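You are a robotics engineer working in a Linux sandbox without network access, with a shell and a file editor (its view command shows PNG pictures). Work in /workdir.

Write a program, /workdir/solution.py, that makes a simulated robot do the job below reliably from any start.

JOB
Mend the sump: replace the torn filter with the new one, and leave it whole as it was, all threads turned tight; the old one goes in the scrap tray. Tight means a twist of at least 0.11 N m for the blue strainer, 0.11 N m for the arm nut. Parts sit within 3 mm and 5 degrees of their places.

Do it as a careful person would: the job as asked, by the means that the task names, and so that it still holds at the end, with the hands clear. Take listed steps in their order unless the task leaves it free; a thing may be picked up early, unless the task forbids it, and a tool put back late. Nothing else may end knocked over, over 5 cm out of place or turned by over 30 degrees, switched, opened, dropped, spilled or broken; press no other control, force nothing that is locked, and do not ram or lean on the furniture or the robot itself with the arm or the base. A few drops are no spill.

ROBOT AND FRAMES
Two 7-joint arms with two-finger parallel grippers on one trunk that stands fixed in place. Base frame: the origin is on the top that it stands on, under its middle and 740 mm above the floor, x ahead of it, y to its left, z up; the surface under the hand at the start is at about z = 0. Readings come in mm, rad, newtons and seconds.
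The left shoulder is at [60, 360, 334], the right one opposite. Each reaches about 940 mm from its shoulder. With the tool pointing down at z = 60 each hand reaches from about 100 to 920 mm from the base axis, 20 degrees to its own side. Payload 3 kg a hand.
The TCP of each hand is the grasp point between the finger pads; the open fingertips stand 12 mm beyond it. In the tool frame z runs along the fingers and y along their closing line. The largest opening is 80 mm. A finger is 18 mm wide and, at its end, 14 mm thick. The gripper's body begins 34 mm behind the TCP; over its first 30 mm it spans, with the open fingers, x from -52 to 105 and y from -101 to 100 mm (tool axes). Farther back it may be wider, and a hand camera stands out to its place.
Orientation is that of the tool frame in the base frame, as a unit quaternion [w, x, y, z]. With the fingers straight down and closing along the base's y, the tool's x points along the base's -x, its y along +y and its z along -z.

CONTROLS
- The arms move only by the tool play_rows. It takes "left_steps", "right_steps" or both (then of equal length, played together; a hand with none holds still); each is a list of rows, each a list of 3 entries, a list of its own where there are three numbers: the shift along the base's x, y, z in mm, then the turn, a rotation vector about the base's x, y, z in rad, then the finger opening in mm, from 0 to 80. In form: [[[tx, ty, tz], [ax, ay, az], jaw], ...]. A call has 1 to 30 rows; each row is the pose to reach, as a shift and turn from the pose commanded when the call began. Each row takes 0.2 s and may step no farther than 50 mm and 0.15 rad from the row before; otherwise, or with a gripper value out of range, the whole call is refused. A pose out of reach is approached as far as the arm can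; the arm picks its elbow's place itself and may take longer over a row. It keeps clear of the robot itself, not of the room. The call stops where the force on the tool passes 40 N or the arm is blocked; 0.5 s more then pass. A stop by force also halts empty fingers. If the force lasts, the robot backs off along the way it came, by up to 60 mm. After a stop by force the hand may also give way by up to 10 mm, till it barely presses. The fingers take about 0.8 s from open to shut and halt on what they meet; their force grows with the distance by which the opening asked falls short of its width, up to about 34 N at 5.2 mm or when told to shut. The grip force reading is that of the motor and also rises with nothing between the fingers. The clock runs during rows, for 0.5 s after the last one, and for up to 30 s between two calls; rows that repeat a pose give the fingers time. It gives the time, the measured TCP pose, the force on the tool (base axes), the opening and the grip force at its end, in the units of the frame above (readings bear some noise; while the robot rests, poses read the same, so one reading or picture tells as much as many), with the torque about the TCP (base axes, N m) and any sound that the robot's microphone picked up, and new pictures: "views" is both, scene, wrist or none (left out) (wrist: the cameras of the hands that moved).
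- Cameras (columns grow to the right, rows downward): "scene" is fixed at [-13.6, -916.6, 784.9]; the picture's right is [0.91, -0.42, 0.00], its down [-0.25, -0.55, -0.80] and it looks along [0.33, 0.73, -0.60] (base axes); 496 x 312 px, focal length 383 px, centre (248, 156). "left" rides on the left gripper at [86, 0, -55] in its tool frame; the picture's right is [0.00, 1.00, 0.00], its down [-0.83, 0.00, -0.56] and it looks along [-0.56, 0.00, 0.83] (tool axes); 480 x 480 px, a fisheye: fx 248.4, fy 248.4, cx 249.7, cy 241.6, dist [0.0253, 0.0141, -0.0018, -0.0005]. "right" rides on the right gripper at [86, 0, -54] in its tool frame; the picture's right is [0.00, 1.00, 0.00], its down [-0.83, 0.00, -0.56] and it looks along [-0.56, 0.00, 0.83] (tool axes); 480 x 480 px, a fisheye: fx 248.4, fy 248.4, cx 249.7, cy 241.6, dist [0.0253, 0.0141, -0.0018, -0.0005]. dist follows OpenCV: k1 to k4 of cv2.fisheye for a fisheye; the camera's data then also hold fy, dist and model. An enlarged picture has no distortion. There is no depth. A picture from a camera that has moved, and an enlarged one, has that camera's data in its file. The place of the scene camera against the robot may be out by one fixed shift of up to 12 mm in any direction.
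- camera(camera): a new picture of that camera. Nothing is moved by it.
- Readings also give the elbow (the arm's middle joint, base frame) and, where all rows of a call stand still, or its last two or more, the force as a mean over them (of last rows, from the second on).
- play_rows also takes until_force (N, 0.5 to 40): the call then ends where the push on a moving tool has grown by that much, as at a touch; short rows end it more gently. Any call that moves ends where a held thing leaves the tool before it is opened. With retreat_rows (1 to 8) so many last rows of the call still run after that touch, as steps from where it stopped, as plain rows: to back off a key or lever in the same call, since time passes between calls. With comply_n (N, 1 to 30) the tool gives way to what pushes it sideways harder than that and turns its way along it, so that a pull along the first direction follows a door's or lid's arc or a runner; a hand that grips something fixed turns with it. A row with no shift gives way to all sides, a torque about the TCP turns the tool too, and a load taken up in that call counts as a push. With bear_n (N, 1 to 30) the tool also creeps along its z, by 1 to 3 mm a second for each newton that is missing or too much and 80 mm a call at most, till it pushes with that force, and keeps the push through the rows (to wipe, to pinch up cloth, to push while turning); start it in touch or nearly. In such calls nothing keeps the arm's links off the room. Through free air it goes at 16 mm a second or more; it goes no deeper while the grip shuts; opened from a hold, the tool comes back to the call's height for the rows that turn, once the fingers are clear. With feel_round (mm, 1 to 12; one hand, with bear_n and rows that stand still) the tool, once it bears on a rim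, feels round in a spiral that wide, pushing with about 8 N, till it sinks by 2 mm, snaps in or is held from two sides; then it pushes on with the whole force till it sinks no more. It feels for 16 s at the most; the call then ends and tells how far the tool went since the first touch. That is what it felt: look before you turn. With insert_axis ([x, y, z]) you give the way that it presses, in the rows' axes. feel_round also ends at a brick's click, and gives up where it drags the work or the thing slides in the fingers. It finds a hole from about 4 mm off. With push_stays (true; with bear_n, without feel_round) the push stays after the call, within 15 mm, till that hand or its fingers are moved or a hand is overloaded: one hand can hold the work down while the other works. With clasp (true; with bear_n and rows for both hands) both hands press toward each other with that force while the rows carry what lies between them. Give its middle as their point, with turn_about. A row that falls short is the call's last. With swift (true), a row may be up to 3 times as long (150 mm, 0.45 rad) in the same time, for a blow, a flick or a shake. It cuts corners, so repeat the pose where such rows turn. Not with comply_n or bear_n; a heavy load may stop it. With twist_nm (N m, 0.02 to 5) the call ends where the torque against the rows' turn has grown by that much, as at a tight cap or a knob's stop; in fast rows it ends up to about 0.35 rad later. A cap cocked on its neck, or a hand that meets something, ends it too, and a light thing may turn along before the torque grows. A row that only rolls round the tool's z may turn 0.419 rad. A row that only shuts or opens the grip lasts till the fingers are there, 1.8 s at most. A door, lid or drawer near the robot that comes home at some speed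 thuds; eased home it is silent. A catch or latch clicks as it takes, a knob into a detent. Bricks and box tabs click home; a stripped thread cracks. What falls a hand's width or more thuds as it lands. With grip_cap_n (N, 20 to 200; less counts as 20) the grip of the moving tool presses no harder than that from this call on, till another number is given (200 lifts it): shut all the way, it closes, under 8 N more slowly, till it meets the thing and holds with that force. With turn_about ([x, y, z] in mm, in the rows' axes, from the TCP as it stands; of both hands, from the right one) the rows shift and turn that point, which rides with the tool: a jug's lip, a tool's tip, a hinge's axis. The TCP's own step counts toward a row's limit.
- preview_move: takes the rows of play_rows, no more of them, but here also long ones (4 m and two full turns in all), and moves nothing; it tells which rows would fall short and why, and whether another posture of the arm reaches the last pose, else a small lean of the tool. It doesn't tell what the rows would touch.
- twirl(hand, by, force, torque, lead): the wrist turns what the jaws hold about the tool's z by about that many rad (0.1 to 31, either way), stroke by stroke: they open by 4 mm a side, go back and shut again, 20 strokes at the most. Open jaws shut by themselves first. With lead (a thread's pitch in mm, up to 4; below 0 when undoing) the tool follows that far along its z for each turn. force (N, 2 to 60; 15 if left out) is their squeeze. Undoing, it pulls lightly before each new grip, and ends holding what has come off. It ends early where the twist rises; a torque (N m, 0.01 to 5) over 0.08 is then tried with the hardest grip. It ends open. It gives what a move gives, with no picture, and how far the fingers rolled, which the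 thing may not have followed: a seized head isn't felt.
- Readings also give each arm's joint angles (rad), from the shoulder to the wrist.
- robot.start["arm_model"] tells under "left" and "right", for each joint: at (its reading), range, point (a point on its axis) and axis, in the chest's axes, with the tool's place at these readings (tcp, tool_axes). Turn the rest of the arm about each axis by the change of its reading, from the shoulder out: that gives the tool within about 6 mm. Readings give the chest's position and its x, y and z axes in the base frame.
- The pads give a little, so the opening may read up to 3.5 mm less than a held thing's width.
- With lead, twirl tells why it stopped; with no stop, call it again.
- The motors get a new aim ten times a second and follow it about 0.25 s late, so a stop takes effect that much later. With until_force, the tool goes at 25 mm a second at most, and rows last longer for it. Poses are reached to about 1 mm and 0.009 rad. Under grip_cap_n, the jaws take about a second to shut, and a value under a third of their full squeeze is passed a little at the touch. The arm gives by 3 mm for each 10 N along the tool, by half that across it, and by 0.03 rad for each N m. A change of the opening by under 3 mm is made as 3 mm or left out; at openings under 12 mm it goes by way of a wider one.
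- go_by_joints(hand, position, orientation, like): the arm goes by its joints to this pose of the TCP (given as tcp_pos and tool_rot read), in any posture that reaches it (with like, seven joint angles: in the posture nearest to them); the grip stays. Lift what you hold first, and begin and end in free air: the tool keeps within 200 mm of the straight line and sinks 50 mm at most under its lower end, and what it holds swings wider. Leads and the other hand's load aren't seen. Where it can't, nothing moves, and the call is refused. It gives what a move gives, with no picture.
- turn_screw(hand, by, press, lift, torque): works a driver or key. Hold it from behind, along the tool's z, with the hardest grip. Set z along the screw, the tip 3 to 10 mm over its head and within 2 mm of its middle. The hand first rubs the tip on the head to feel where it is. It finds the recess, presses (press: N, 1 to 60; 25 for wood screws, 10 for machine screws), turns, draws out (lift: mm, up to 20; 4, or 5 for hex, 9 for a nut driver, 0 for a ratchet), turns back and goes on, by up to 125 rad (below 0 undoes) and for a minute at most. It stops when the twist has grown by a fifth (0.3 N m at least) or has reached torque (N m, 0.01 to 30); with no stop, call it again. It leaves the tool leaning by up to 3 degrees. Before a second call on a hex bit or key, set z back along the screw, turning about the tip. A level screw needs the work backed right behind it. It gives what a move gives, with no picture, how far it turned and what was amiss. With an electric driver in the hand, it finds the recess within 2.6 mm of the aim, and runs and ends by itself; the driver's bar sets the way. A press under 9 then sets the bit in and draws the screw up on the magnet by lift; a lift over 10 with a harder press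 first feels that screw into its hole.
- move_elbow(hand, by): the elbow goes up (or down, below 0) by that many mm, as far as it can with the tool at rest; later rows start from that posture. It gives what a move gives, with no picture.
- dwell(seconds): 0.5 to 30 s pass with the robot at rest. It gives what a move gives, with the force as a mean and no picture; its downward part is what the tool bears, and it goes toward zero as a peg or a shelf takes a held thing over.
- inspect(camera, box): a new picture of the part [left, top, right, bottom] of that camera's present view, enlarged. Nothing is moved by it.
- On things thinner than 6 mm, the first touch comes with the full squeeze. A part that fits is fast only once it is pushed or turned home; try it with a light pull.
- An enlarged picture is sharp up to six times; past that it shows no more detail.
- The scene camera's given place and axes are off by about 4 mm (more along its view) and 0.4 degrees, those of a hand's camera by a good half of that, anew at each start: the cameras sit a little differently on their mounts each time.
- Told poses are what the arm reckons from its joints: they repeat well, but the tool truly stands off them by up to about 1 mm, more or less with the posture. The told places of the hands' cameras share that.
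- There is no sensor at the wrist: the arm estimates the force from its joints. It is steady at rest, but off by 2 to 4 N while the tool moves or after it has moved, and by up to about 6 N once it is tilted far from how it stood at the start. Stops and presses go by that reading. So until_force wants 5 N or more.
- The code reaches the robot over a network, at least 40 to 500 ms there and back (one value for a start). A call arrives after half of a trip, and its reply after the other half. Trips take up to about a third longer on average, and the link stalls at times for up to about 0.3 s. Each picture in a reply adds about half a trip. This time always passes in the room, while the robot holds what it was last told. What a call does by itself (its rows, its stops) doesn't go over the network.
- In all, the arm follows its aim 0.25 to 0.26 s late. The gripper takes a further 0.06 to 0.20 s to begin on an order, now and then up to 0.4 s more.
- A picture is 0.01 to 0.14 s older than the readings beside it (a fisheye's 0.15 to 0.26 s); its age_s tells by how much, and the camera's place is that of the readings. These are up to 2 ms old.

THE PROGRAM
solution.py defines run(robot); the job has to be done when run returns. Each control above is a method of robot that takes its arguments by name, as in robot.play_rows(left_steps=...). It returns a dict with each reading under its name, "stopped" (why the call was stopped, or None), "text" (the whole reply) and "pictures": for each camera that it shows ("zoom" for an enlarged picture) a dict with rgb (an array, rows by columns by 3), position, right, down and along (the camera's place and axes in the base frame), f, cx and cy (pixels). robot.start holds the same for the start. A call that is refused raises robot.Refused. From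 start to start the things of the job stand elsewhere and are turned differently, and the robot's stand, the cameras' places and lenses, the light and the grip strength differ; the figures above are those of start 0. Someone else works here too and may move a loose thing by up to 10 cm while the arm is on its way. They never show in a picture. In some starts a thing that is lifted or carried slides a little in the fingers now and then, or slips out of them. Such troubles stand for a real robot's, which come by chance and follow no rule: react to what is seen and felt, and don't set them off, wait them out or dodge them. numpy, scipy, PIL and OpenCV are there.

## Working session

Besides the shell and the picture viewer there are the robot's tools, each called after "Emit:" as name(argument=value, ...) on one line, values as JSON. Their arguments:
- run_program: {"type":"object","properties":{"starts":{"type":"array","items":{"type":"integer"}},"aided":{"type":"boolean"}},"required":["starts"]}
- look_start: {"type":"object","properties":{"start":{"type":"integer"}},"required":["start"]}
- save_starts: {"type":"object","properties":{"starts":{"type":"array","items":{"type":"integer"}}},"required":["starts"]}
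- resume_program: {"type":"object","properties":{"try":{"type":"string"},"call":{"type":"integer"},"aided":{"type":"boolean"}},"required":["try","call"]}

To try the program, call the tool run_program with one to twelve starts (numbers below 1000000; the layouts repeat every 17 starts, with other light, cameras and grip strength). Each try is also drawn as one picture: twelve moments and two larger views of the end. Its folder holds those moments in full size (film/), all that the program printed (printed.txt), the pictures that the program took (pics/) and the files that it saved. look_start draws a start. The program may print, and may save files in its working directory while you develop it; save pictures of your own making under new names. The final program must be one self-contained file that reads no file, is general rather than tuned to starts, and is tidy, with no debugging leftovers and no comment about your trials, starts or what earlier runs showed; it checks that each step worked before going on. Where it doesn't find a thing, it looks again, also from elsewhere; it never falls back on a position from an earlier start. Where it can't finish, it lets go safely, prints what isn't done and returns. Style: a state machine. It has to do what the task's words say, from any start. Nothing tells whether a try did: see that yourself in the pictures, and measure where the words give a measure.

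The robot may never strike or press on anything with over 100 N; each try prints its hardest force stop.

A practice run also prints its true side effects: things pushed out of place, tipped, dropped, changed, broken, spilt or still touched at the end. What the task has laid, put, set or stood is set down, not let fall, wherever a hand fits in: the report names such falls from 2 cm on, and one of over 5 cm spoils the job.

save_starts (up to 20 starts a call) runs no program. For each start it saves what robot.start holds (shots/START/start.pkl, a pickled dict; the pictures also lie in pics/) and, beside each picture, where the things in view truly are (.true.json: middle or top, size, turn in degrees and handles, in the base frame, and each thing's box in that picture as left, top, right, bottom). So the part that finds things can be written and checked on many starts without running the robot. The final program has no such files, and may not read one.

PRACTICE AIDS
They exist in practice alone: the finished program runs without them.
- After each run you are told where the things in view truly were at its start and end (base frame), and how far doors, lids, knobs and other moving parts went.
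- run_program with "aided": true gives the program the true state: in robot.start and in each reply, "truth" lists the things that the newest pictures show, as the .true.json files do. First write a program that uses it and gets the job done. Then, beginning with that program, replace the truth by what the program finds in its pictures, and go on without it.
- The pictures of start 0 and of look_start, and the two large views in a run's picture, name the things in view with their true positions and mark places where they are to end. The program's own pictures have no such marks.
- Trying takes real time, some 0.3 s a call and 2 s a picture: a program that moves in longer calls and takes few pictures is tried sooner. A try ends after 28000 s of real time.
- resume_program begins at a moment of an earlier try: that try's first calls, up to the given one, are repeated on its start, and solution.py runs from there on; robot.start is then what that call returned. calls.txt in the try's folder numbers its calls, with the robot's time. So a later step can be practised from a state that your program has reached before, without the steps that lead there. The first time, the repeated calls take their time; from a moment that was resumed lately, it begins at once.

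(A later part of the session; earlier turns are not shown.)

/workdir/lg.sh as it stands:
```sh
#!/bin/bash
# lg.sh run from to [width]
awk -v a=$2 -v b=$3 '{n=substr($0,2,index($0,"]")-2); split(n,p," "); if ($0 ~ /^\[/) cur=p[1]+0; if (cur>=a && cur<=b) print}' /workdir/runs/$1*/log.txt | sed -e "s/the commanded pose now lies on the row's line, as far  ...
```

```bash
cd /workdir && ls runs | tail -30; ls runs/020_start21 | head -80 | tr '\n' ' '; du -sh runs; df -h /workdir | tail -1; cat runs/020_start21/printed.txt | head; ./lg.sh 020_start21 0 140 | sed 's/ J \[[^]]*\]//' | head -170
```

```text
016_start1
016_start11
016_start14
016_start2
016_start3
016_start7
017_start0
018_start1
018_start11
018_start14
018_start2
018_start3
018_start4
018_start5
018_start7
019_start2
020_start20
020_start21
020_start22
020_start23
020_start24
020_start25
020_start26
020_start27
020_start28
020_start29
020_start30
020_start31
021_start24
022_start24
calls.txt film film.png log.txt pics printed.txt solution.py state000.pkl state035.pkl state136.pkl state148.pkl state180.pkl state195.pkl state228.pkl state261.pkl state286.pkl state329.pkl state355.pkl state441.pkl v005.pkl v008.pkl v011.pkl v014.pkl v017.pkl v023.pkl v026.pkl v029.pkl v032.pkl v035.pkl v133.pkl v145.pkl v177.pkl v192.pkl v206.pkl v215.pkl v218.pkl v225.pkl v234.pkl v237.pkl v240.pkl v243.pkl v251.pkl v261.pkl v266.pkl v269.pkl v278.pkl v286.pkl v292.pkl v295.pkl v302.pkl v329.pkl v335.pkl v338.pkl v345.pkl v355.pkl v358.pkl v361.pkl v369.pkl v441.pkl 991M	runs
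/dev/vda        252G  2.5G   79G   3% /
[ 0 0.0] STATE SURVEY
[ 0 0.0] study [.,[sump:None,scrap tray:(510.5 -353.1 0.0 y87.6 l0.0),filter:(278.1 -253.6 0.0 y-12.5 l0.0)]] -> None 0.5s
[ 0 0.0] study [.,[sump:(319.3 -48.9 0.0 y-0.2 l0.0),scrap tray:(510.5 -353.1 0.0 y87.6 l0.0),filter:(278.1 -253.6 0.0 y-12.5 l0.0)]] -> None 0.5s
[ 2 5.3] follow l 16 (423.5 569.9 449.9 y30.0 l0.2) F [-1.4,-0.5,-0.3] Tz 0.06 o 80.0 
[ 4 8.0] follow r 6 (419.8 -360.5 379.9 y0.1 l0.2) F [-0.8,0.8,2.0] Tz -0.07 o 80.0 
[ 5 8.0] look survey
[ 5 8.0] study [.,[sump:(319.3 -48.9 0.0 y-0.2 l0.0),scrap tray:(510.5 -353.1 0.0 y87.6 l0.0),filter:(278.1 -253.6 0.0 y-12.5 l0.0)]] -> None 0.0s
[ 7 12.1] follow r 11 (318.5 -49.4 229.8 y4.9 l0.3) F [0.0,0.9,1.9] Tz -0.04 o 80.0 
[ 8 12.1] look calibrate
[ 10 16.1] follow r 10 (319.4 -49.5 230.2 y65.2 l0.4) F [-0.7,1.6,2.5] Tz 0.09 o 80.0 
[ 11 16.1] look calibrate
[ 13 20.0] follow r 10 (319.1 -49.4 230.0 y125.3 l0.1) F [2.0,1.2,1.0] Tz 0.09 o 80.0 
[ 14 20.0] look calibrate
[ 16 24.0] follow r 10 (319.1 -49.4 229.7 y-174.6 l0.2) F [-0.3,2.0,1.2] Tz 0.03 o 80.0 
[ 17 24.0] look calibrate
[ 17 24.0] fit_sump [[.,.,.,.],(319.3 -48.9 0.0 y-0.2 l0.0),(0.0 0.0 0.0 y-0.0 l0.0)] -> [(320.6 -50.1 0.0 y-0.0 l0.0),0.85,(-0.2 -2.7 5.3 y-0.0 l0.1)] 0.4s
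[ 17 24.0] study [.,[sump:(320.6 -50.1 0.0 y-0.0 l0.0),scrap tray:(510.5 -353.1 0.0 y87.6 l0.0),filter:(278.1 -253.6 0.0 y-12.5 l0.0)]] -> None 0.0s
[ 17 24.0] study [.,[sump:(320.6 -50.1 0.0 y-0.0 l0.0),scrap tray:(510.5 -353.1 0.0 y87.6 l0.0),filter:(278.1 -253.6 0.0 y-12.5 l0.0)]] -> None 0.0s
[ 17 24.0] study [.,[sump:(320.6 -50.1 0.0 y-0.0 l0.0),scrap tray:(510.5 -353.1 0.0 y87.6 l0.0),filter:(278.1 -253.6 0.0 y-12.5 l0.0)]] -> None 0.0s
[ 17 24.0] study [.,[sump:(320.6 -50.1 0.0 y-0.0 l0.0),scrap tray:(510.5 -353.1 0.0 y87.6 l0.0),filter:(278.1 -253.6 0.0 y-12.5 l0.0)]] -> None 0.0s
[ 19 33.3] follow r 30 (146.8 -767.9 400.7 y-47.6 l0.2) F [-0.3,1.8,2.3] Tz 0.1 o 80.0 
[ 20 36.3] follow r 10 (-117.0 -740.4 449.9 y-114.9 l0.3) F [-0.1,0.7,1.1] Tz -0.05 o 80.0 
[ 22 41.0] follow l 17 (335.9 30.3 380.2 y-90.2 l0.2) F [-0.9,-0.2,1.9] Tz 0.06 o 80.0 
[ 23 41.0] look survey
[ 23 41.0] study [.,[sump:(320.6 -50.1 0.0 y-0.0 l0.0),scrap tray:(510.5 -353.1 0.0 y87.6 l0.0),filter:(278.1 -253.6 0.0 y-12.5 l0.0)]] -> None 0.0s
[ 25 45.4] follow l 12 (320.9 -50.2 229.6 y-12.7 l0.2) F [-1.4,-0.5,1.7] Tz 0.42 o 80.0 
[ 26 45.4] look calibrate
[ 28 49.3] follow l 10 (320.5 -50.2 229.6 y-72.8 l0.2) F [-1.0,-1.6,1.0] Tz 0.13 o 80.0 
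[ 29 49.3] look calibrate
[ 31 53.3] follow l 10 (320.5 -50.2 229.4 y-132.5 l0.1) F [-1.0,-0.8,0.0] Tz 0.09 o 80.0 
[ 32 53.3] look calibrate
[ 34 57.3] follow l 10 (320.3 -50.4 229.6 y167.3 l0.1) F [-1.5,0.1,1.0] Tz 0.17 o 80.0 
[ 35 57.3] look calibrate
[ 35 57.3] fit_sump [[.,.,.,.],(320.6 -50.1 0.0 y-0.0 l0.0),(0.0 0.0 0.0 y-0.0 l0.0)] -> [(320.1 -50.0 0.0 y-0.2 l0.0),0.92,(-1.9 -2.0 1.1 y0.1 l0.3)] 0.4s
[ 35 57.3] study [.,[sump:(320.1 -50.0 0.0 y-0.2 l0.0),scrap tray:(510.5 -353.1 0.0 y87.6 l0.0),filter:(278.1 -253.6 0.0 y-12.5 l0.0)]] -> None 0.0s
[ 35 57.3] study [.,[sump:(320.1 -50.0 0.0 y-0.2 l0.0),scrap tray:(510.5 -353.1 0.0 y87.6 l0.0),filter:(278.1 -253.6 0.0 y-12.5 l0.0)]] -> None 0.0s
[ 35 57.3] study [.,[sump:(320.1 -50.0 0.0 y-0.2 l0.0),scrap tray:(510.5 -353.1 0.0 y87.6 l0.0),filter:(278.1 -253.6 0.0 y-12.5 l0.0)]] -> None 0.0s
[ 35 57.3] study [.,[sump:(320.1 -50.0 0.0 y-0.2 l0.0),scrap tray:(510.5 -353.1 0.0 y87.6 l0.0),filter:(278.1 -253.6 0.0 y-12.5 l0.0)]] -> None 0.0s
[ 35 57.3] spot [filter:(278.1 -253.6 0.0 y-12.5 l0.0),[<left None inf>,<right None inf>],[320.1 -50. 0. ]] -> (500.0 -160.0 0.0 y-0.0 l0.0) 0.0s
[ 35 57.3] STATE NUT_OFF
[ 35 57.3] plan [arm nut:(320.0 -95.0 135.0 y-0.2 l0.0),None,False] -> [<right (320.0 -95.0 149.5 y90.6 l0.0) 0.00>,None] 0.0s
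[ 37 65.8] follow l 30 (423.3 570.2 449.7 y29.9 l0.1) F [-1.2,0.5,0.4] Tz 0.14 o 80.0 
[ 39 73.1] follow r 30 (321.1 -94.8 194.5 y90.6 l0.2) F [0.1,0.1,0.8] Tz -0.06 o 51.1 
[ 40 75.0] follow r 1 (320.5 -94.8 194.7 y90.4 l0.2) F [0.16,-0.09,0.85] Tz -0.03 o 51.1 
[ 41 76.7] follow r 4 (320.3 -95.5 173.6 y90.4 l0.2) F [-0.1,0.5,1.4] Tz 0.03 o 51.1 
[ 42 79.2] feel r 8 {uf: 7.0} (320.5 -95.5 149.3 y90.4 l0.2) F [-0.9,0.9,2.2] Tz 0.05 o 51.1 
[ 43 80.9] shut r 2 (320.5 -95.4 149.4 y90.4 l0.2) F [-0.96,0.92,2.26] Tz 0.04 o 31.3 
[ 44 82.8] spin r 5 (321.0 -94.9 150.1 y-179.5 l0.0) F [-0.2,2.2,1.6] Tz 0.16 o 31.3 
[ 45 84.4] feel r 5 {uf: 9} (321.0 -94.9 150.1 y-179.7 l0.0) F [-0.4,2.4,1.2] Tz 0.19 o 31.3 ["row 3: FORCE; "]
[ 46 85.8] follow r 2 (321.0 -94.9 150.1 y-179.7 l0.0) F [-0.7,2.0,1.3] Tz 0.16 o 31.3 
[ 47 87.1] open r 1 (320.8 -95.5 148.7 y-179.7 l0.0) F [-0.58,1.96,1.99] Tz 0.14 o 43.4 
[ 48 90.0] spin r 9 (320.1 -94.5 149.2 y0.5 l0.2) F [-0.1,0.6,1.0] Tz -0.05 o 43.4 
[ 49 91.3] follow r 2 (320.4 -95.5 150.2 y0.3 l0.2) F [0.6,1.2,1.1] Tz -0.03 o 43.4 
[ 50 92.8] shut r 2 (320.2 -94.7 150.2 y0.3 l0.2) F [0.08,1.46,1.19] Tz 0.04 o 31.3 
[ 51 95.5] spin r 9 (320.4 -94.6 151.4 y-179.1 l0.2) F [-0.1,-0.7,4.9] Tz 0.06 o 31.3 
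[ 52 97.4] feel r 5 {uf: 9} (320.4 -94.7 151.4 y-179.5 l0.2) F [0.0,0.2,1.6] Tz 0.09 o 31.3 ["row 4: FORCE; "]
[ 53 98.7] follow r 2 (320.4 -94.7 151.4 y-179.5 l0.2) F [-0.9,-0.6,4.6] Tz 0.1 o 31.3 
[ 54 100.2] open r 1 (320.4 -94.7 150.0 y-179.5 l0.2) F [-0.72,-0.19,3.31] Tz 0.11 o 43.4 
[ 55 103.0] spin r 9 (320.6 -95.2 149.9 y0.2 l0.1) F [-1.1,1.4,2.7] Tz -0.08 o 43.4 
[ 56 104.3] follow r 2 (320.6 -95.1 150.9 y0.5 l0.1) F [-0.8,1.1,1.9] Tz -0.01 o 43.4 
[ 57 105.8] shut r 2 (320.7 -94.7 150.9 y0.5 l0.1) F [-0.68,3.08,1.62] Tz 0.07 o 31.3 
[ 58 108.5] spin r 9 (320.1 -94.5 151.8 y-179.2 l0.3) F [0.4,1.2,4.5] Tz -0.16 o 31.3 
[ 59 110.2] feel r 5 {uf: 9} (320.1 -94.5 151.8 y-179.2 l0.3) F [1.6,1.8,1.0] Tz -0.12 o 31.3 ["row 4: FORCE; "]
[ 60 111.5] follow r 2 (320.1 -94.5 151.8 y-179.3 l0.3) F [0.7,0.7,3.7] Tz -0.11 o 31.3 
[ 61 112.8] open r 1 (320.1 -94.7 150.6 y-179.8 l0.3) F [0.09,1.4,1.15] Tz 0.06 o 43.4 
[ 62 115.5] spin r 9 (320.6 -95.3 151.1 y-0.2 l0.2) F [0.3,0.6,0.4] Tz 0.09 o 43.4 
[ 63 116.8] follow r 2 (320.3 -95.1 152.0 y0.3 l0.1) F [0.3,1.5,1.4] Tz 0.05 o 43.4 
[ 64 118.5] shut r 2 (320.4 -94.6 152.0 y0.3 l0.2) F [0.36,2.97,1.67] Tz 0.07 o 31.3 
[ 65 121.2] spin r 9 (320.1 -94.7 153.1 y-179.5 l0.4) F [-2.0,-0.7,5.2] Tz 0.04 o 31.3 
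[ 66 123.0] feel r 5 {uf: 9} (320.1 -94.7 153.2 y-179.5 l0.3) F [-0.7,0.8,1.2] Tz 0.01 o 31.3 ["row 4: FORCE; "]
[ 67 124.3] follow r 2 (320.1 -94.7 153.2 y-179.5 l0.3) F [-1.4,-0.1,3.8] Tz 0.01 o 31.3 
[ 68 125.6] open r 1 (320.1 -94.6 151.9 y-179.5 l0.3) F [-0.55,0.26,1.87] Tz -0.04 o 43.4 
[ 69 128.3] spin r 9 (320.7 -95.2 151.8 y0.3 l0.2) F [0.4,2.3,1.2] Tz 0.05 o 43.4 
[ 70 129.6] follow r 2 (320.6 -95.2 152.7 y0.7 l0.2) F [-0.2,1.8,0.4] Tz 0.08 o 43.4 
[ 71 131.7] shut r 2 (320.7 -94.8 152.7 y0.2 l0.2) F [0.03,1.42,0.64] Tz -0.09 o 31.3 
[ 72 134.6] spin r 9 (320.3 -94.5 153.8 y-179.3 l0.3) F [-1.0,0.8,3.8] Tz -0.09 o 31.3 
[ 73 136.3] feel r 5 {uf: 9} (320.3 -94.5 153.8 y-179.4 l0.3) F [-0.5,1.2,0.8] Tz -0.03 o 31.3 ["row 4: FORCE; "]
[ 74 137.6] follow r 2 (320.3 -94.5 153.8 y-179.5 l0.3) F [-1.4,0.1,3.5] Tz -0.05 o 31.3 
[ 75 138.8] open r 1 (320.0 -94.6 152.8 y-179.5 l0.3) F [-0.98,0.93,1.32] Tz -0.02 o 43.4 
[ 76 141.5] spin r 9 (320.7 -95.4 152.8 y-0.0 l0.1) F [0.5,2.4,0.7] Tz 0.08 o 43.4 
[ 77 142.8] follow r 2 (320.5 -95.2 154.0 y0.6 l0.1) F [0.6,1.8,1.5] Tz 0.11 o 43.4 
[ 78 144.5] shut r 2 (320.4 -94.8 154.0 y0.6 l0.1) F [0.29,2.06,1.86] Tz -0.07 o 31.3 
[ 79 147.3] spin r 9 (320.3 -94.7 155.1 y-179.5 l0.2) F [-1.0,-0.6,3.9] Tz -0.09 o 31.3 
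[ 80 149.0] feel r 5 {uf: 9} (320.3 -94.7 155.1 y-179.7 l0.2) F [0.0,0.2,0.6] Tz -0.05 o 31.3 ["row 4: FORCE; "]
[ 81 150.3] follow r 2 (320.3 -94.7 155.1 y-179.8 l0.2) F [-0.7,-0.6,3.3] Tz -0.05 o 31.3 
[ 82 151.6] open r 1 (320.3 -94.6 153.7 y-179.8 l0.2) F [-0.5,-0.8,1.09] Tz -0.03 o 43.4 
[ 83 154.4] spin r 9 (320.1 -94.9 153.8 y-0.0 l0.2) F [-0.7,0.1,2.0] Tz -0.05 o 43.4 
[ 84 155.7] follow r 2 (320.1 -95.1 154.6 y0.3 l0.2) F [0.2,1.0,1.9] Tz 0.04 o 43.4 
[ 85 157.3] shut r 2 (320.1 -94.8 154.6 y0.3 l0.2) F [0.4,2.04,2.29] Tz 0.01 o 31.3 
[ 86 160.1] spin r 9 (320.5 -94.6 155.5 y-179.3 l0.3) F [-1.6,-0.2,4.6] Tz -0.04 o 31.3 
[ 87 161.8] feel r 5 {uf: 9} (320.5 -94.6 155.5 y-179.3 l0.4) F [-0.4,0.7,1.3] Tz -0.03 o 31.3 ["row 4: FORCE; "]
[ 88 163.1] follow r 2 (320.5 -94.6 155.5 y-179.3 l0.4) F [-0.6,0.9,1.2] Tz -0.02 o 31.3 
[ 89 164.4] open r 1 (320.4 -94.9 155.4 y-179.7 l0.3) F [-0.02,1.18,1.1] Tz -0.06 o 43.4 
[ 90 167.1] spin r 9 (320.3 -95.3 154.9 y0.1 l0.1) F [-0.4,2.1,1.1] Tz 0.02 o 43.4 
[ 91 168.4] follow r 2 (320.3 -95.5 155.9 y0.5 l0.1) F [-0.5,1.7,1.9] Tz 0.0 o 43.4 
[ 92 170.4] shut r 2 (320.3 -94.9 156.8 y0.6 l0.2) F [-0.36,3.83,3.2] Tz -0.11 o 31.3 
[ 93 173.1] spin r 9 (320.3 -94.7 157.8 y-179.8 l0.1) F [-1.6,-0.2,7.0] Tz -0.19 o 31.3 
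[ 94 175.0] feel r 5 {uf: 9} (320.3 -94.7 157.9 y-179.8 l0.1) F [-0.1,1.6,1.1] Tz -0.2 o 31.3 ["row 5: FORCE; "]
[ 95 176.3] follow r 2 (320.3 -94.7 157.8 y-179.8 l0.1) F [-1.5,0.0,6.8] Tz -0.2 o 31.3 
[ 96 178.0] open r 1 (320.3 -94.7 157.7 y-179.8 l0.1) F [-0.22,1.24,1.31] Tz -0.22 o 43.4 
[ 97 180.7] spin r 9 (320.3 -95.6 156.8 y0.2 l0.1) F [-1.8,1.2,0.1] Tz -0.05 o 43.4 
[ 98 182.0] follow r 2 (320.2 -95.4 156.6 y0.7 l0.1) F [-1.8,1.7,0.3] Tz -0.04 o 43.4 
[ 99 183.5] shut r 2 (320.2 -94.8 157.6 y0.7 l0.1) F [-2.39,0.35,2.07] Tz -0.09 o 31.3 
[100 186.2] spin r 9 (320.6 -94.6 158.8 y-179.2 l0.1) F [-0.4,-0.3,5.1] Tz 0.02 o 31.3 
[101 187.9] feel r 5 {uf: 9} (320.6 -94.6 158.9 y-179.2 l0.1) F [1.0,0.7,1.7] Tz 0.0 o 31.3 ["row 4: FORCE; "]
[102 189.2] follow r 2 (320.6 -94.6 158.8 y-179.2 l0.1) F [-0.6,-0.9,7.4] Tz 0.01 o 31.3 
[103 190.9] open r 1 (320.5 -94.7 158.7 y-179.3 l0.1) F [0.78,0.55,1.82] Tz -0.02 o 43.4 
[104 193.7] spin r 9 (320.5 -95.5 156.8 y0.3 l0.2) F [0.7,2.1,1.6] Tz 0.0 o 43.4 
[105 195.0] follow r 2 (320.5 -95.3 157.8 y0.6 l0.2) F [0.5,2.7,1.6] Tz 0.1 o 43.4 
[106 196.8] shut r 2 (320.5 -94.8 157.7 y0.6 l0.2) F [0.23,3.9,2.38] Tz 0.03 o 31.3 
[107 199.5] spin r 9 (320.1 -94.8 158.7 y-179.4 l0.1) F [0.9,0.8,4.9] Tz 0.0 o 31.3 
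[108 201.2] feel r 5 {uf: 9} (320.1 -94.8 158.7 y-179.4 l0.1) F [1.9,1.7,1.3] Tz -0.03 o 31.3 ["row 4: FORCE; "]
[109 202.5] follow r 2 (320.1 -94.8 158.7 y-179.4 l0.1) F [1.7,1.7,1.4] Tz -0.02 o 31.3 
[110 203.9] open r 1 (320.1 -94.6 157.6 y-179.4 l0.1) F [1.23,1.1,1.77] Tz -0.07 o 43.4 
[111 206.7] spin r 9 (320.5 -95.3 158.2 y-0.0 l0.2) F [-0.6,0.9,0.6] Tz 0.16 o 43.4 
[112 208.0] follow r 2 (320.5 -95.2 159.0 y0.5 l0.2) F [-1.2,0.9,1.5] Tz 0.08 o 43.4 
[113 209.7] shut r 2 (320.5 -94.7 159.0 y0.5 l0.2) F [-1.87,2.69,1.33] Tz 0.05 o 31.3 
[114 212.5] spin r 9 (320.3 -94.7 160.0 y-179.2 l0.3) F [0.7,1.8,5.3] Tz -0.04 o 31.3 
[115 214.2] feel r 5 {uf: 9} (320.3 -94.7 160.0 y-179.3 l0.3) F [1.3,2.8,1.9] Tz -0.03 o 31.3 ["row 4: FORCE; "]
[116 215.5] follow r 2 (320.3 -94.7 160.0 y-179.3 l0.3) F [0.5,1.8,4.9] Tz -0.02 o 31.3 
[117 216.8] open r 1 (320.4 -94.6 158.9 y-179.8 l0.3) F [0.78,1.39,2.59] Tz 0.02 o 43.4 
[118 219.5] spin r 9 (320.6 -94.8 159.2 y0.1 l0.1) F [-1.2,1.7,1.2] Tz -0.13 o 43.4 
[119 220.8] follow r 2 (320.4 -95.1 159.9 y0.6 l0.1) F [0.4,1.2,1.7] Tz -0.03 o 43.4 
[120 222.4] shut r 2 (320.4 -94.9 159.9 y0.6 l0.1) F [0.23,1.59,1.71] Tz 0.04 o 31.3 
[121 225.1] spin r 9 (320.2 -94.6 160.9 y-179.1 l0.3) F [-0.3,1.2,5.3] Tz -0.11 o 31.3 
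[122 226.9] feel r 5 {uf: 9} (320.2 -94.6 160.9 y-179.4 l0.3) F [-0.1,1.9,2.1] Tz -0.11 o 31.3 ["row 4: FORCE; "]
[123 228.2] follow r 2 (320.2 -94.6 160.9 y-179.5 l0.3) F [-1.0,0.9,5.0] Tz -0.09 o 31.3 
[124 229.5] open r 1 (320.2 -94.7 159.8 y-179.5 l0.3) F [-0.23,1.63,2.51] Tz -0.08 o 43.4 
[125 232.2] spin r 9 (320.6 -94.7 160.2 y0.2 l0.2) F [-0.7,1.3,1.9] Tz 0.08 o 43.4 
[126 233.6] follow r 2 (320.5 -94.5 161.0 y0.6 l0.2) F [-1.4,2.2,1.8] Tz 0.01 o 43.4 
[127 235.1] shut r 2 (320.5 -94.6 161.0 y0.6 l0.2) F [-1.45,2.02,1.87] Tz 0.01 o 31.3 
[128 237.8] spin r 9 (320.4 -94.7 162.0 y-179.2 l0.4) F [-1.4,1.4,6.0] Tz 0.0 o 31.3 
[129 239.7] feel r 5 {uf: 9} (320.3 -95.4 169.2 y-179.8 l0.4) F [-0.1,2.2,1.4] Tz -0.04 o 31.3 
[129 239.7] unscrew [right] -> None 0.2s
[130 241.4] feel r 4 {uf: 20} (320.4 -95.2 181.0 y-179.8 l0.4) F [-1.4,1.6,-0.2] Tz -0.05 o 31.3 
[130 241.4] fetch [arm nut:None] -> right 0.5s
[130 241.4] spot [arm nut:None,[<right None inf>],[320.5 -95.1 181. ],[[ 500. -160. 0.]]] -> (160.0 120.0 0.0 y-0.0 l0.0) 0.1s
[132 245.7] follow r 14 (160.3 119.9 87.5 y123.2 l0.2) F [-0.8,1.1,0.1] Tz -0.1 o 31.3 
[133 245.7] look check_grip arm nut believed (160.3 119.9 73.0 y123.2 l0.2) true [160.0,119.0,84.0] -58.0 0 [73.0,94.0]
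[133 245.7] check_grip [right] -> . 0.0s
[134 251.4] feel r 22 {uf: 7.0} (160.2 120.4 14.3 y123.3 l0.2) F [0.3,0.9,2.4] Tz -0.08 o 31.3 ["row 21: FORCE; "]
[135 252.8] open r 1 (160.1 120.3 14.3 y123.3 l0.3) F [0.21,1.16,1.71] Tz -0.09 o 45.3 
[136 255.0] feel r 7 {uf: 10} (160.2 119.8 43.9 y123.2 l0.3) F [-1.1,0.8,1.4] Tz -0.17 o 45.3 
[136 255.0] set_down [right,(160.0 120.0 0.0 y-0.0 l0.0)] -> None 0.1s
[136 255.0] STATE ARM_OFF
[136 255.0] plan [spray arm:(320.0 -95.0 112.0 y-0.2 l0.0),None,False] -> [<right (320.0 -95.0 127.0 y89.8 l0.0) 0.00>,None] 0.0s
[138 259.0] follow r 13 (320.6 -95.7 171.9 y89.9 l0.2) F [-0.1,2.1,0.3] Tz 0.02 o 60.5 
[139 260.7] follow r 4 (320.4 -95.5 151.9 y89.9 l0.0) F [0.5,1.6,2.1] Tz -0.04 o 60.5 
[140 263.2] feel r 8 {uf: 7.0} (320.7 -95.4 127.1 y89.9 l0.2) F [0.6,2.0,1.1] Tz -0.06 o 60.5 
```

```bash
cd /workdir && grep -h -B1 "raise_elbow\|'by': 150" runs/020_*/log.txt | cut -c1-260 | head -40; echo; for s in 25 29; do grep -h " J \[" runs/020_start$s/log.txt | grep "follow r" | sed -e 's/F \[[^]]*\] Tz [-0-9.]* o [0-9.]*//' | tail -22 | cut -c1-200; echo; done; tail -5 runs/020_start25/log.txt | cut -c1-300
```

```text
[151  296.0]     follow r 28  (-117.6 -740.5 450.2 y-115.2 l0.5) F [0.4, 0.7, 1.4] Tz -0.17 o 53.9 J [-1.0, -0.6, -0.7, 2.2, -0.4, 1.5, 0.4] 
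[152  297.7]     retire r 0 {'hand': 'right', 'by': 150} (-117.3 -740.5 450.0 y-115.1 l0.3) F [-0.3, 0.4, 1.1] Tz 0.02 o 53.9 J [-1.5, -0.5, -0.4, 2.2, -0.2, 1.4, 0.2] ['right hand out of reach, approached as far as the arm can: row 1']
--
[ 20   30.0]     follow r 10  (-117.5 -740.4 450.5 y-115.0 l0.3) F [-0.1, 1.4, -0.3] Tz -0.08 o 80.0 J [-1.2, -0.6, -0.6, 2.2, -0.3, 1.4, 0.3] 
[ 21   31.5]     retire r 0 {'hand': 'right', 'by': 150} (-117.2 -740.4 450.2 y-114.7 l0.4) F [-0.7, 0.2, -0.8] Tz 0.04 o 80.0 J [-1.7, -0.5, -0.3, 2.2, -0.1, 1.4, 0.1] ['right hand out of reach, approached as far as the arm can: row 1']
--
[ 20   29.5]     follow r 10  (-117.8 -740.1 449.4 y-114.9 l0.1) F [1.0, -1.9, -0.2] Tz -0.2 o 80.2 J [-1.2, -0.6, -0.6, 2.2, -0.3, 1.4, 0.3] 
[ 21   31.0]     retire r 0 {'hand': 'right', 'by': 150} (-116.9 -740.3 449.9 y-114.7 l0.1) F [0.9, -0.9, -1.2] Tz -0.27 o 80.2 J [-1.7, -0.5, -0.3, 2.2, -0.1, 1.4, 0.1] ['right hand out of reach, approached as far as the arm can: row 1']
--
[153  253.1]     follow r 9  (-117.2 -740.2 450.0 y-115.1 l0.2) F [0.4, -1.7, -1.6] Tz -0.05 o 54.0 J [-1.1, -0.6, -0.7, 2.2, -0.4, 1.4, 0.4] 
[154  254.9]     retire r 0 {'hand': 'right', 'by': 150} (-116.8 -740.2 450.3 y-115.0 l0.3) F [2.7, -0.4, -0.2] Tz -0.07 o 54.0 J [-1.8, -0.5, -0.2, 2.2, -0.1, 1.4, 0.1] ['right hand out of reach, approached as far as the arm can: row 1']
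--
[198  343.7]     follow r 25  (-117.6 -740.5 450.0 y-114.8 l0.5) F [-1.0, 1.1, -0.3] Tz 0.19 o 63.7 J [-1.2, -0.6, -0.7, 2.2, -0.4, 1.4, 0.3] 
[199  344.9]     retire r 0 {'hand': 'right', 'by': 150} (-117.4 -740.2 449.8 y-114.8 l0.5) F [-0.3, 0.8, 0.0] Tz 0.16 o 63.7 J [-1.5, -0.5, -0.4, 2.2, -0.2, 1.4, 0.2] ['right hand out of reach, approached as far as the arm can: row 1']
--
[151  256.2]     follow r 6  (-117.9 -740.5 450.0 y-114.6 l0.1) F [1.1, 1.7, 1.6] Tz -0.03 o 53.8 J [-1.3, -0.6, -0.6, 2.2, -0.3, 1.4, 0.3] 
[152  257.8]     retire r 0 {'hand': 'right', 'by': 150} (-117.8 -740.6 449.8 y-114.6 l0.1) F [1.1, 1.7, 0.7] Tz 0.01 o 53.8 J [-1.8, -0.5, -0.2, 2.2, -0.1, 1.4, 0.1] ['right hand out of reach, approached as far as the arm can: row 1']
--
[189  320.3]     follow l 26  (423.7 570.5 449.9 y29.8 l0.2) F [0.1, -0.6, 1.5] Tz 0.05 o 47.6 J [0.3, -0.6, -0.6, 2.2, -0.3, 1.4, 0.3] 
[190  321.7]     retire l 0 {'hand': 'left', 'by': 150} (423.8 570.2 449.7 y29.8 l0.2) F [1.4, 0.6, 1.7] Tz -0.05 o 47.6 J [-0.2, -0.5, -0.3, 2.2, -0.1, 1.4, 0.1] ['left hand out of reach, approached as far as the arm can: row 1']
--
[446  802.5]     follow l 21  (423.2 570.6 450.0 y30.3 l0.4) F [1.4, 1.0, 1.6] Tz -0.11 o 44.5 J [0.3, -0.6, -0.7, 2.2, -0.3, 1.4, 0.3] 
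[447  803.9]     retire l 0 {'hand': 'left', 'by': 150} (423.2 570.1 450.2 y30.1 l0.4) F [1.2, 1.8, 1.2] Tz -0.06 o 44.5 J [-0.1, -0.5, -0.4, 2.2, -0.2, 1.4, 0.2] ['left hand out of reach, approached as far as the arm can: row 1']
--
[ 23   41.7]     follow r 10  (-116.9 -740.4 450.0 y-115.2 l0.1) F [0.4, -2.3, 0.6] Tz 0.0 o 80.2 J [-1.3, -0.6, -0.6, 2.2, -0.3, 1.4, 0.3] 
[ 24   43.2]     retire r 0 {'hand': 'right', 'by': 150} (-116.6 -740.5 449.8 y-115.1 l0.1) F [-0.5, 0.4, 1.7] Tz -0.07 o 80.2 J [-1.4, -0.5, -0.5, 2.2, -0.2, 1.4, 0.2] ['right hand out of reach, approached as far as the arm can: row 1']
--
[156  313.1]     follow r 7  (-117.5 -740.5 449.5 y-115.2 l0.3) F [0.5, 0.2, 0.9] Tz -0.19 o 54.0 J [-1.0, -0.7, -0.7, 2.2, -0.4, 1.5, 0.4] 
[157  314.8]     retire r 0 {'hand': 'right', 'by': 150} (-117.2 -740.8 449.4 y-115.2 l0.3) F [0.1, 0.6, -0.5] Tz -0.16 o 54.0 J [-1.4, -0.5, -0.5, 2.2, -0.2, 1.4, 0.2] ['right hand out of reach, approached as far as the arm can: row 1']
--
[445  937.5]     follow l 20  (424.8 570.2 449.8 y30.4 l0.3) F [-1.1, 0.3, 0.9] Tz -0.01 o 44.5 J [0.3, -0.6, -0.6, 2.2, -0.3, 1.4, 0.3] 
[446  939.2]     retire l 0 {'hand': 'left', 'by': 150} (424.8 569.9 449.5 y30.3 l0.3) F [-1.4, 0.1, 0.4] Tz -0.17 o 44.5 J [-0.1, -0.5, -0.4, 2.2, -0.2, 1.4, 0.2] ['left hand out of reach, approached as far as the arm can: row 1']
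--
[ 20   32.1]     follow r 10  (-116.8 -740.7 450.2 y-115.0 l0.0) F [1.1, -1.2, -0.7] Tz 0.04 o 79.9 J [-1.2, -0.6, -0.6, 2.2, -0.3, 1.4, 0.3] 
[ 21   33.7]     retire r 0 {'hand': 'right', 'by': 150} (-116.7 -740.7 450.0 y-114.9 l0.2) F [1.1, -0.4, 0.1] Tz 0.09 o 79.9 J [-1.7, -0.5, -0.3, 2.2, -0.1, 1.4, 0.1] ['right hand out of reach, approached as far as the arm can: row 1']
--
[152  268.7]     follow r 7  (-117.3 -740.4 450.1 y-114.9 l0.3) F [-0.2, -1.0, 0.1] Tz 0.06 o 54.0 J [-1.1, -0.6, -0.7, 2.2, -0.4, 1.5, 0.4] 
[153  270.6]     retire r 0 {'hand': 'right', 'by': 150} (-117.2 -740.2 450.0 y-115.0 l0.1) F [-0.2, -0.6, 0.8] Tz 0.08 o 54.0 J [-1.7, -0.5, -0.2, 2.2, -0.1, 1.4, 0.1] ['right hand out of reach, approached as far as the arm can: row 1']
--
[175  291.8]     follow l 25  (423.8 569.9 449.8 y29.9 l0.3) F [-0.2, -0.4, -1.0] Tz 0.04 o 47.5 J [0.2, -0.6, -0.6, 2.2, -0.3, 1.4, 0.3] 

[104  162.1]     follow r 2  (320.2 -95.1 157.6 y-179.7 l0.3)  J [0.6, -0.2, 0.2, 2.8, 0.1, 0.5, -2.4] 
[107  166.6]     follow r 2  (319.9 -95.6 157.9 y0.6 l0.2)  J [0.2, -0.2, 0.7, 2.8, 0.3, 0.5, 0.6] 
[111  173.0]     follow r 2  (320.5 -95.4 158.8 y-179.5 l0.2)  J [0.6, -0.2, 0.2, 2.8, 0.1, 0.5, -2.4] 
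[114  177.6]     follow r 2  (320.1 -95.5 158.6 y0.7 l0.2)  J [0.2, -0.2, 0.6, 2.8, 0.2, 0.5, 0.6] 
[118  184.1]     follow r 2  (320.1 -95.2 159.7 y-179.5 l0.2)  J [0.7, -0.2, 0.1, 2.8, 0.1, 0.5, -2.4] 
[121  188.6]     follow r 2  (320.0 -95.7 159.7 y0.6 l0.3)  J [0.3, -0.2, 0.6, 2.8, 0.2, 0.5, 0.6] 
[125  194.8]     follow r 2  (320.2 -95.1 161.0 y-179.7 l0.2)  J [0.7, -0.2, 0.1, 2.8, 0.0, 0.5, -2.4] 
[128  199.4]     follow r 2  (320.4 -95.4 161.1 y0.3 l0.0)  J [0.3, -0.2, 0.5, 2.8, 0.2, 0.5, 0.6] 
[134  211.5]     follow r 21  (460.0 -239.5 87.5 y62.0 l0.0)  J [0.3, 0.2, 0.0, 2.7, -0.0, 0.3, -0.8] 
[140  223.1]     follow r 11  (320.1 -95.7 172.0 y89.7 l0.3)  J [0.5, -0.2, 0.3, 2.8, 0.1, 0.6, -0.9] 
[141  224.6]     follow r 4  (319.8 -95.7 151.1 y89.6 l0.1)  J [0.5, -0.2, 0.3, 2.8, 0.1, 0.5, -0.8] 
[146  235.5]     follow r 15  (580.4 -240.2 87.4 y75.1 l0.2)  J [0.2, 0.4, 0.0, 2.3, 0.0, 0.5, -1.1] 
[152  250.7]     follow r 30  (123.0 -804.5 414.5 y-65.8 l0.3)  J [-0.7, -0.4, -0.6, 2.2, -0.2, 1.3, -0.1] 
[153  253.1]     follow r 9  (-117.2 -740.2 450.0 y-115.1 l0.2)  J [-1.1, -0.6, -0.7, 2.2, -0.4, 1.4, 0.4] 
[195  330.4]     follow r 30  (334.1 -65.7 180.6 y86.5 l0.4)  J [-0.1, -0.3, 1.0, 2.7, 0.4, 0.6, -1.0] 
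[196  332.0]     follow r 5  (320.5 -53.4 132.7 y89.8 l0.3)  J [-0.3, -0.1, 1.2, 2.7, 0.1, 0.4, -0.8] 
[197  333.5]     follow r 4  (320.2 -52.8 108.3 y89.8 l0.3)  J [-0.3, 0.1, 1.1, 2.7, -0.3, 0.4, -0.5] 
[198  334.6]     follow r 2  (320.2 -52.9 108.3 y89.8 l0.3)  J [-0.3, 0.1, 1.1, 2.7, -0.3, 0.4, -0.5] 
[199  335.6]     follow r 2  (319.7 -54.1 108.4 y89.8 l0.3)  J [-0.3, 0.1, 1.1, 2.7, -0.3, 0.4, -0.5] 
[204  348.1]     follow r 14  (300.1 235.8 90.6 y89.7 l0.5)  J [-1.3, -0.8, 2.4, 1.8, 0.7, 0.8, -0.8] 
[210  363.4]     follow r 30  (548.2 -473.9 370.0 y5.5 l0.3)  J [-2.0, 0.5, 2.0, 2.1, -0.5, 1.3, 0.1] 
[211  368.4]     follow r 25  (-39.6 -778.3 441.6 y-101.3 l0.4)  J [-2.9, 1.7, 2.4, 2.1, -1.2, 2.4, 1.0] ['right hand out of reach, approached as far as the arm can: row 21 (row 21: joint 1, 2 at its 

[124  207.1]     follow r 2  (319.3 -95.0 160.9 y-178.9 l0.1)  J [0.7, -0.2, 0.1, 2.8, 0.0, 0.5, -2.4] 
[127  212.3]     follow r 2  (320.7 -95.4 160.9 y0.6 l0.1)  J [0.3, -0.2, 0.5, 2.8, 0.2, 0.5, 0.6] 
[133  224.7]     follow r 21  (460.4 -240.1 87.1 y61.8 l0.2)  J [0.3, 0.2, 0.0, 2.7, -0.0, 0.3, -0.8] 
[139  236.4]     follow r 11  (320.6 -95.5 172.2 y90.3 l0.2)  J [0.6, -0.2, 0.3, 2.8, 0.1, 0.6, -0.9] 
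[140  237.9]     follow r 4  (320.7 -95.2 151.3 y90.2 l0.1)  J [0.5, -0.2, 0.3, 2.8, 0.1, 0.5, -0.8] 
[145  249.1]     follow r 14  (560.1 -260.4 87.9 y60.1 l0.2)  J [0.2, 0.3, -0.0, 2.4, 0.0, 0.4, -0.9] 
[151  265.8]     follow r 30  (66.5 -798.0 422.4 y-79.3 l0.3)  J [-0.8, -0.5, -0.6, 2.2, -0.3, 1.3, 0.1] 
[152  268.7]     follow r 7  (-117.3 -740.4 450.1 y-114.9 l0.3)  J [-1.1, -0.6, -0.7, 2.2, -0.4, 1.5, 0.4] 
[185  333.3]     follow r 30  (334.2 -65.7 180.6 y86.9 l0.1)  J [-0.0, -0.3, 0.9, 2.7, 0.3, 0.6, -0.9] 
[186  335.0]     follow r 5  (320.5 -53.5 133.1 y90.1 l0.1)  J [-0.1, -0.0, 1.0, 2.7, 0.1, 0.4, -0.8] 
[187  336.6]     follow r 4  (320.4 -53.2 108.8 y90.1 l0.2)  J [-0.2, 0.1, 1.0, 2.7, -0.3, 0.4, -0.5] 
[192  349.9]     follow r 20  (397.2 -540.3 90.2 y14.8 l0.3)  J [-0.9, 0.1, 0.4, 2.8, -0.1, 0.3, -0.7] 
[198  365.1]     follow r 27  (-118.2 -740.7 449.8 y-114.9 l0.4)  J [-1.9, -0.4, -0.1, 2.2, -0.0, 1.4, 0.0] 
[270  504.0]     follow r 25  (397.8 -540.7 127.5 y15.1 l0.4)  J [-1.0, -0.1, 0.5, 2.8, 0.1, 0.4, -0.8] 
[273  505.7]     follow r 2  (397.9 -541.4 86.3 y15.1 l0.4)  J [-1.0, 0.1, 0.5, 2.8, -0.2, 0.3, -0.6] 
[275  507.8]     follow r 5  (397.2 -541.3 37.9 y15.1 l0.4)  J [-0.9, 0.3, 0.3, 2.7, -0.5, 0.2, -0.4] 
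[276  509.0]     follow r 2  (397.8 -541.0 38.0 y15.1 l0.4)  J [-0.9, 0.3, 0.3, 2.7, -0.5, 0.2, -0.4] 
[281  519.2]     follow r 20  (320.2 -52.6 180.3 y90.2 l0.4)  J [-0.2, -0.3, 1.1, 2.7, 0.5, 0.7, -1.1] 
[283  520.6]     follow r 2  (320.4 -52.8 180.3 y90.2 l0.4)  J [-0.2, -0.3, 1.1, 2.7, 0.5, 0.7, -1.1] 
[289  532.5]     follow r 2  (320.4 -52.3 118.0 y90.2 l0.4)  J [-0.9, -0.1, 1.8, 2.7, 0.3, 0.4, -0.9] 
[292  539.9]     follow r 30  (17.3 -775.9 418.3 y-91.1 l0.1)  J [-2.9, 1.7, 2.4, 2.2, -1.2, 2.3, 1.0] 
[293  540.8]     follow r 5  (-5.3 -773.3 425.2 y-94.8 l0.2)  J [-2.9, 1.7, 2.4, 2.1, -1.2, 2.3, 1.0] ['right hand out of reach, approached as far as the arm can: row 1 (row 1: joint 1, 2 at its end (

  File "solution.py", line 960, in travel
    raise Trouble(f"there is no clear way for the {arm.side} hand")
<run_path>.Trouble: there is no clear way for the right hand

[223  368.4] PRINT 223 <run_path>.Trouble: there is no clear way for the right hand
```

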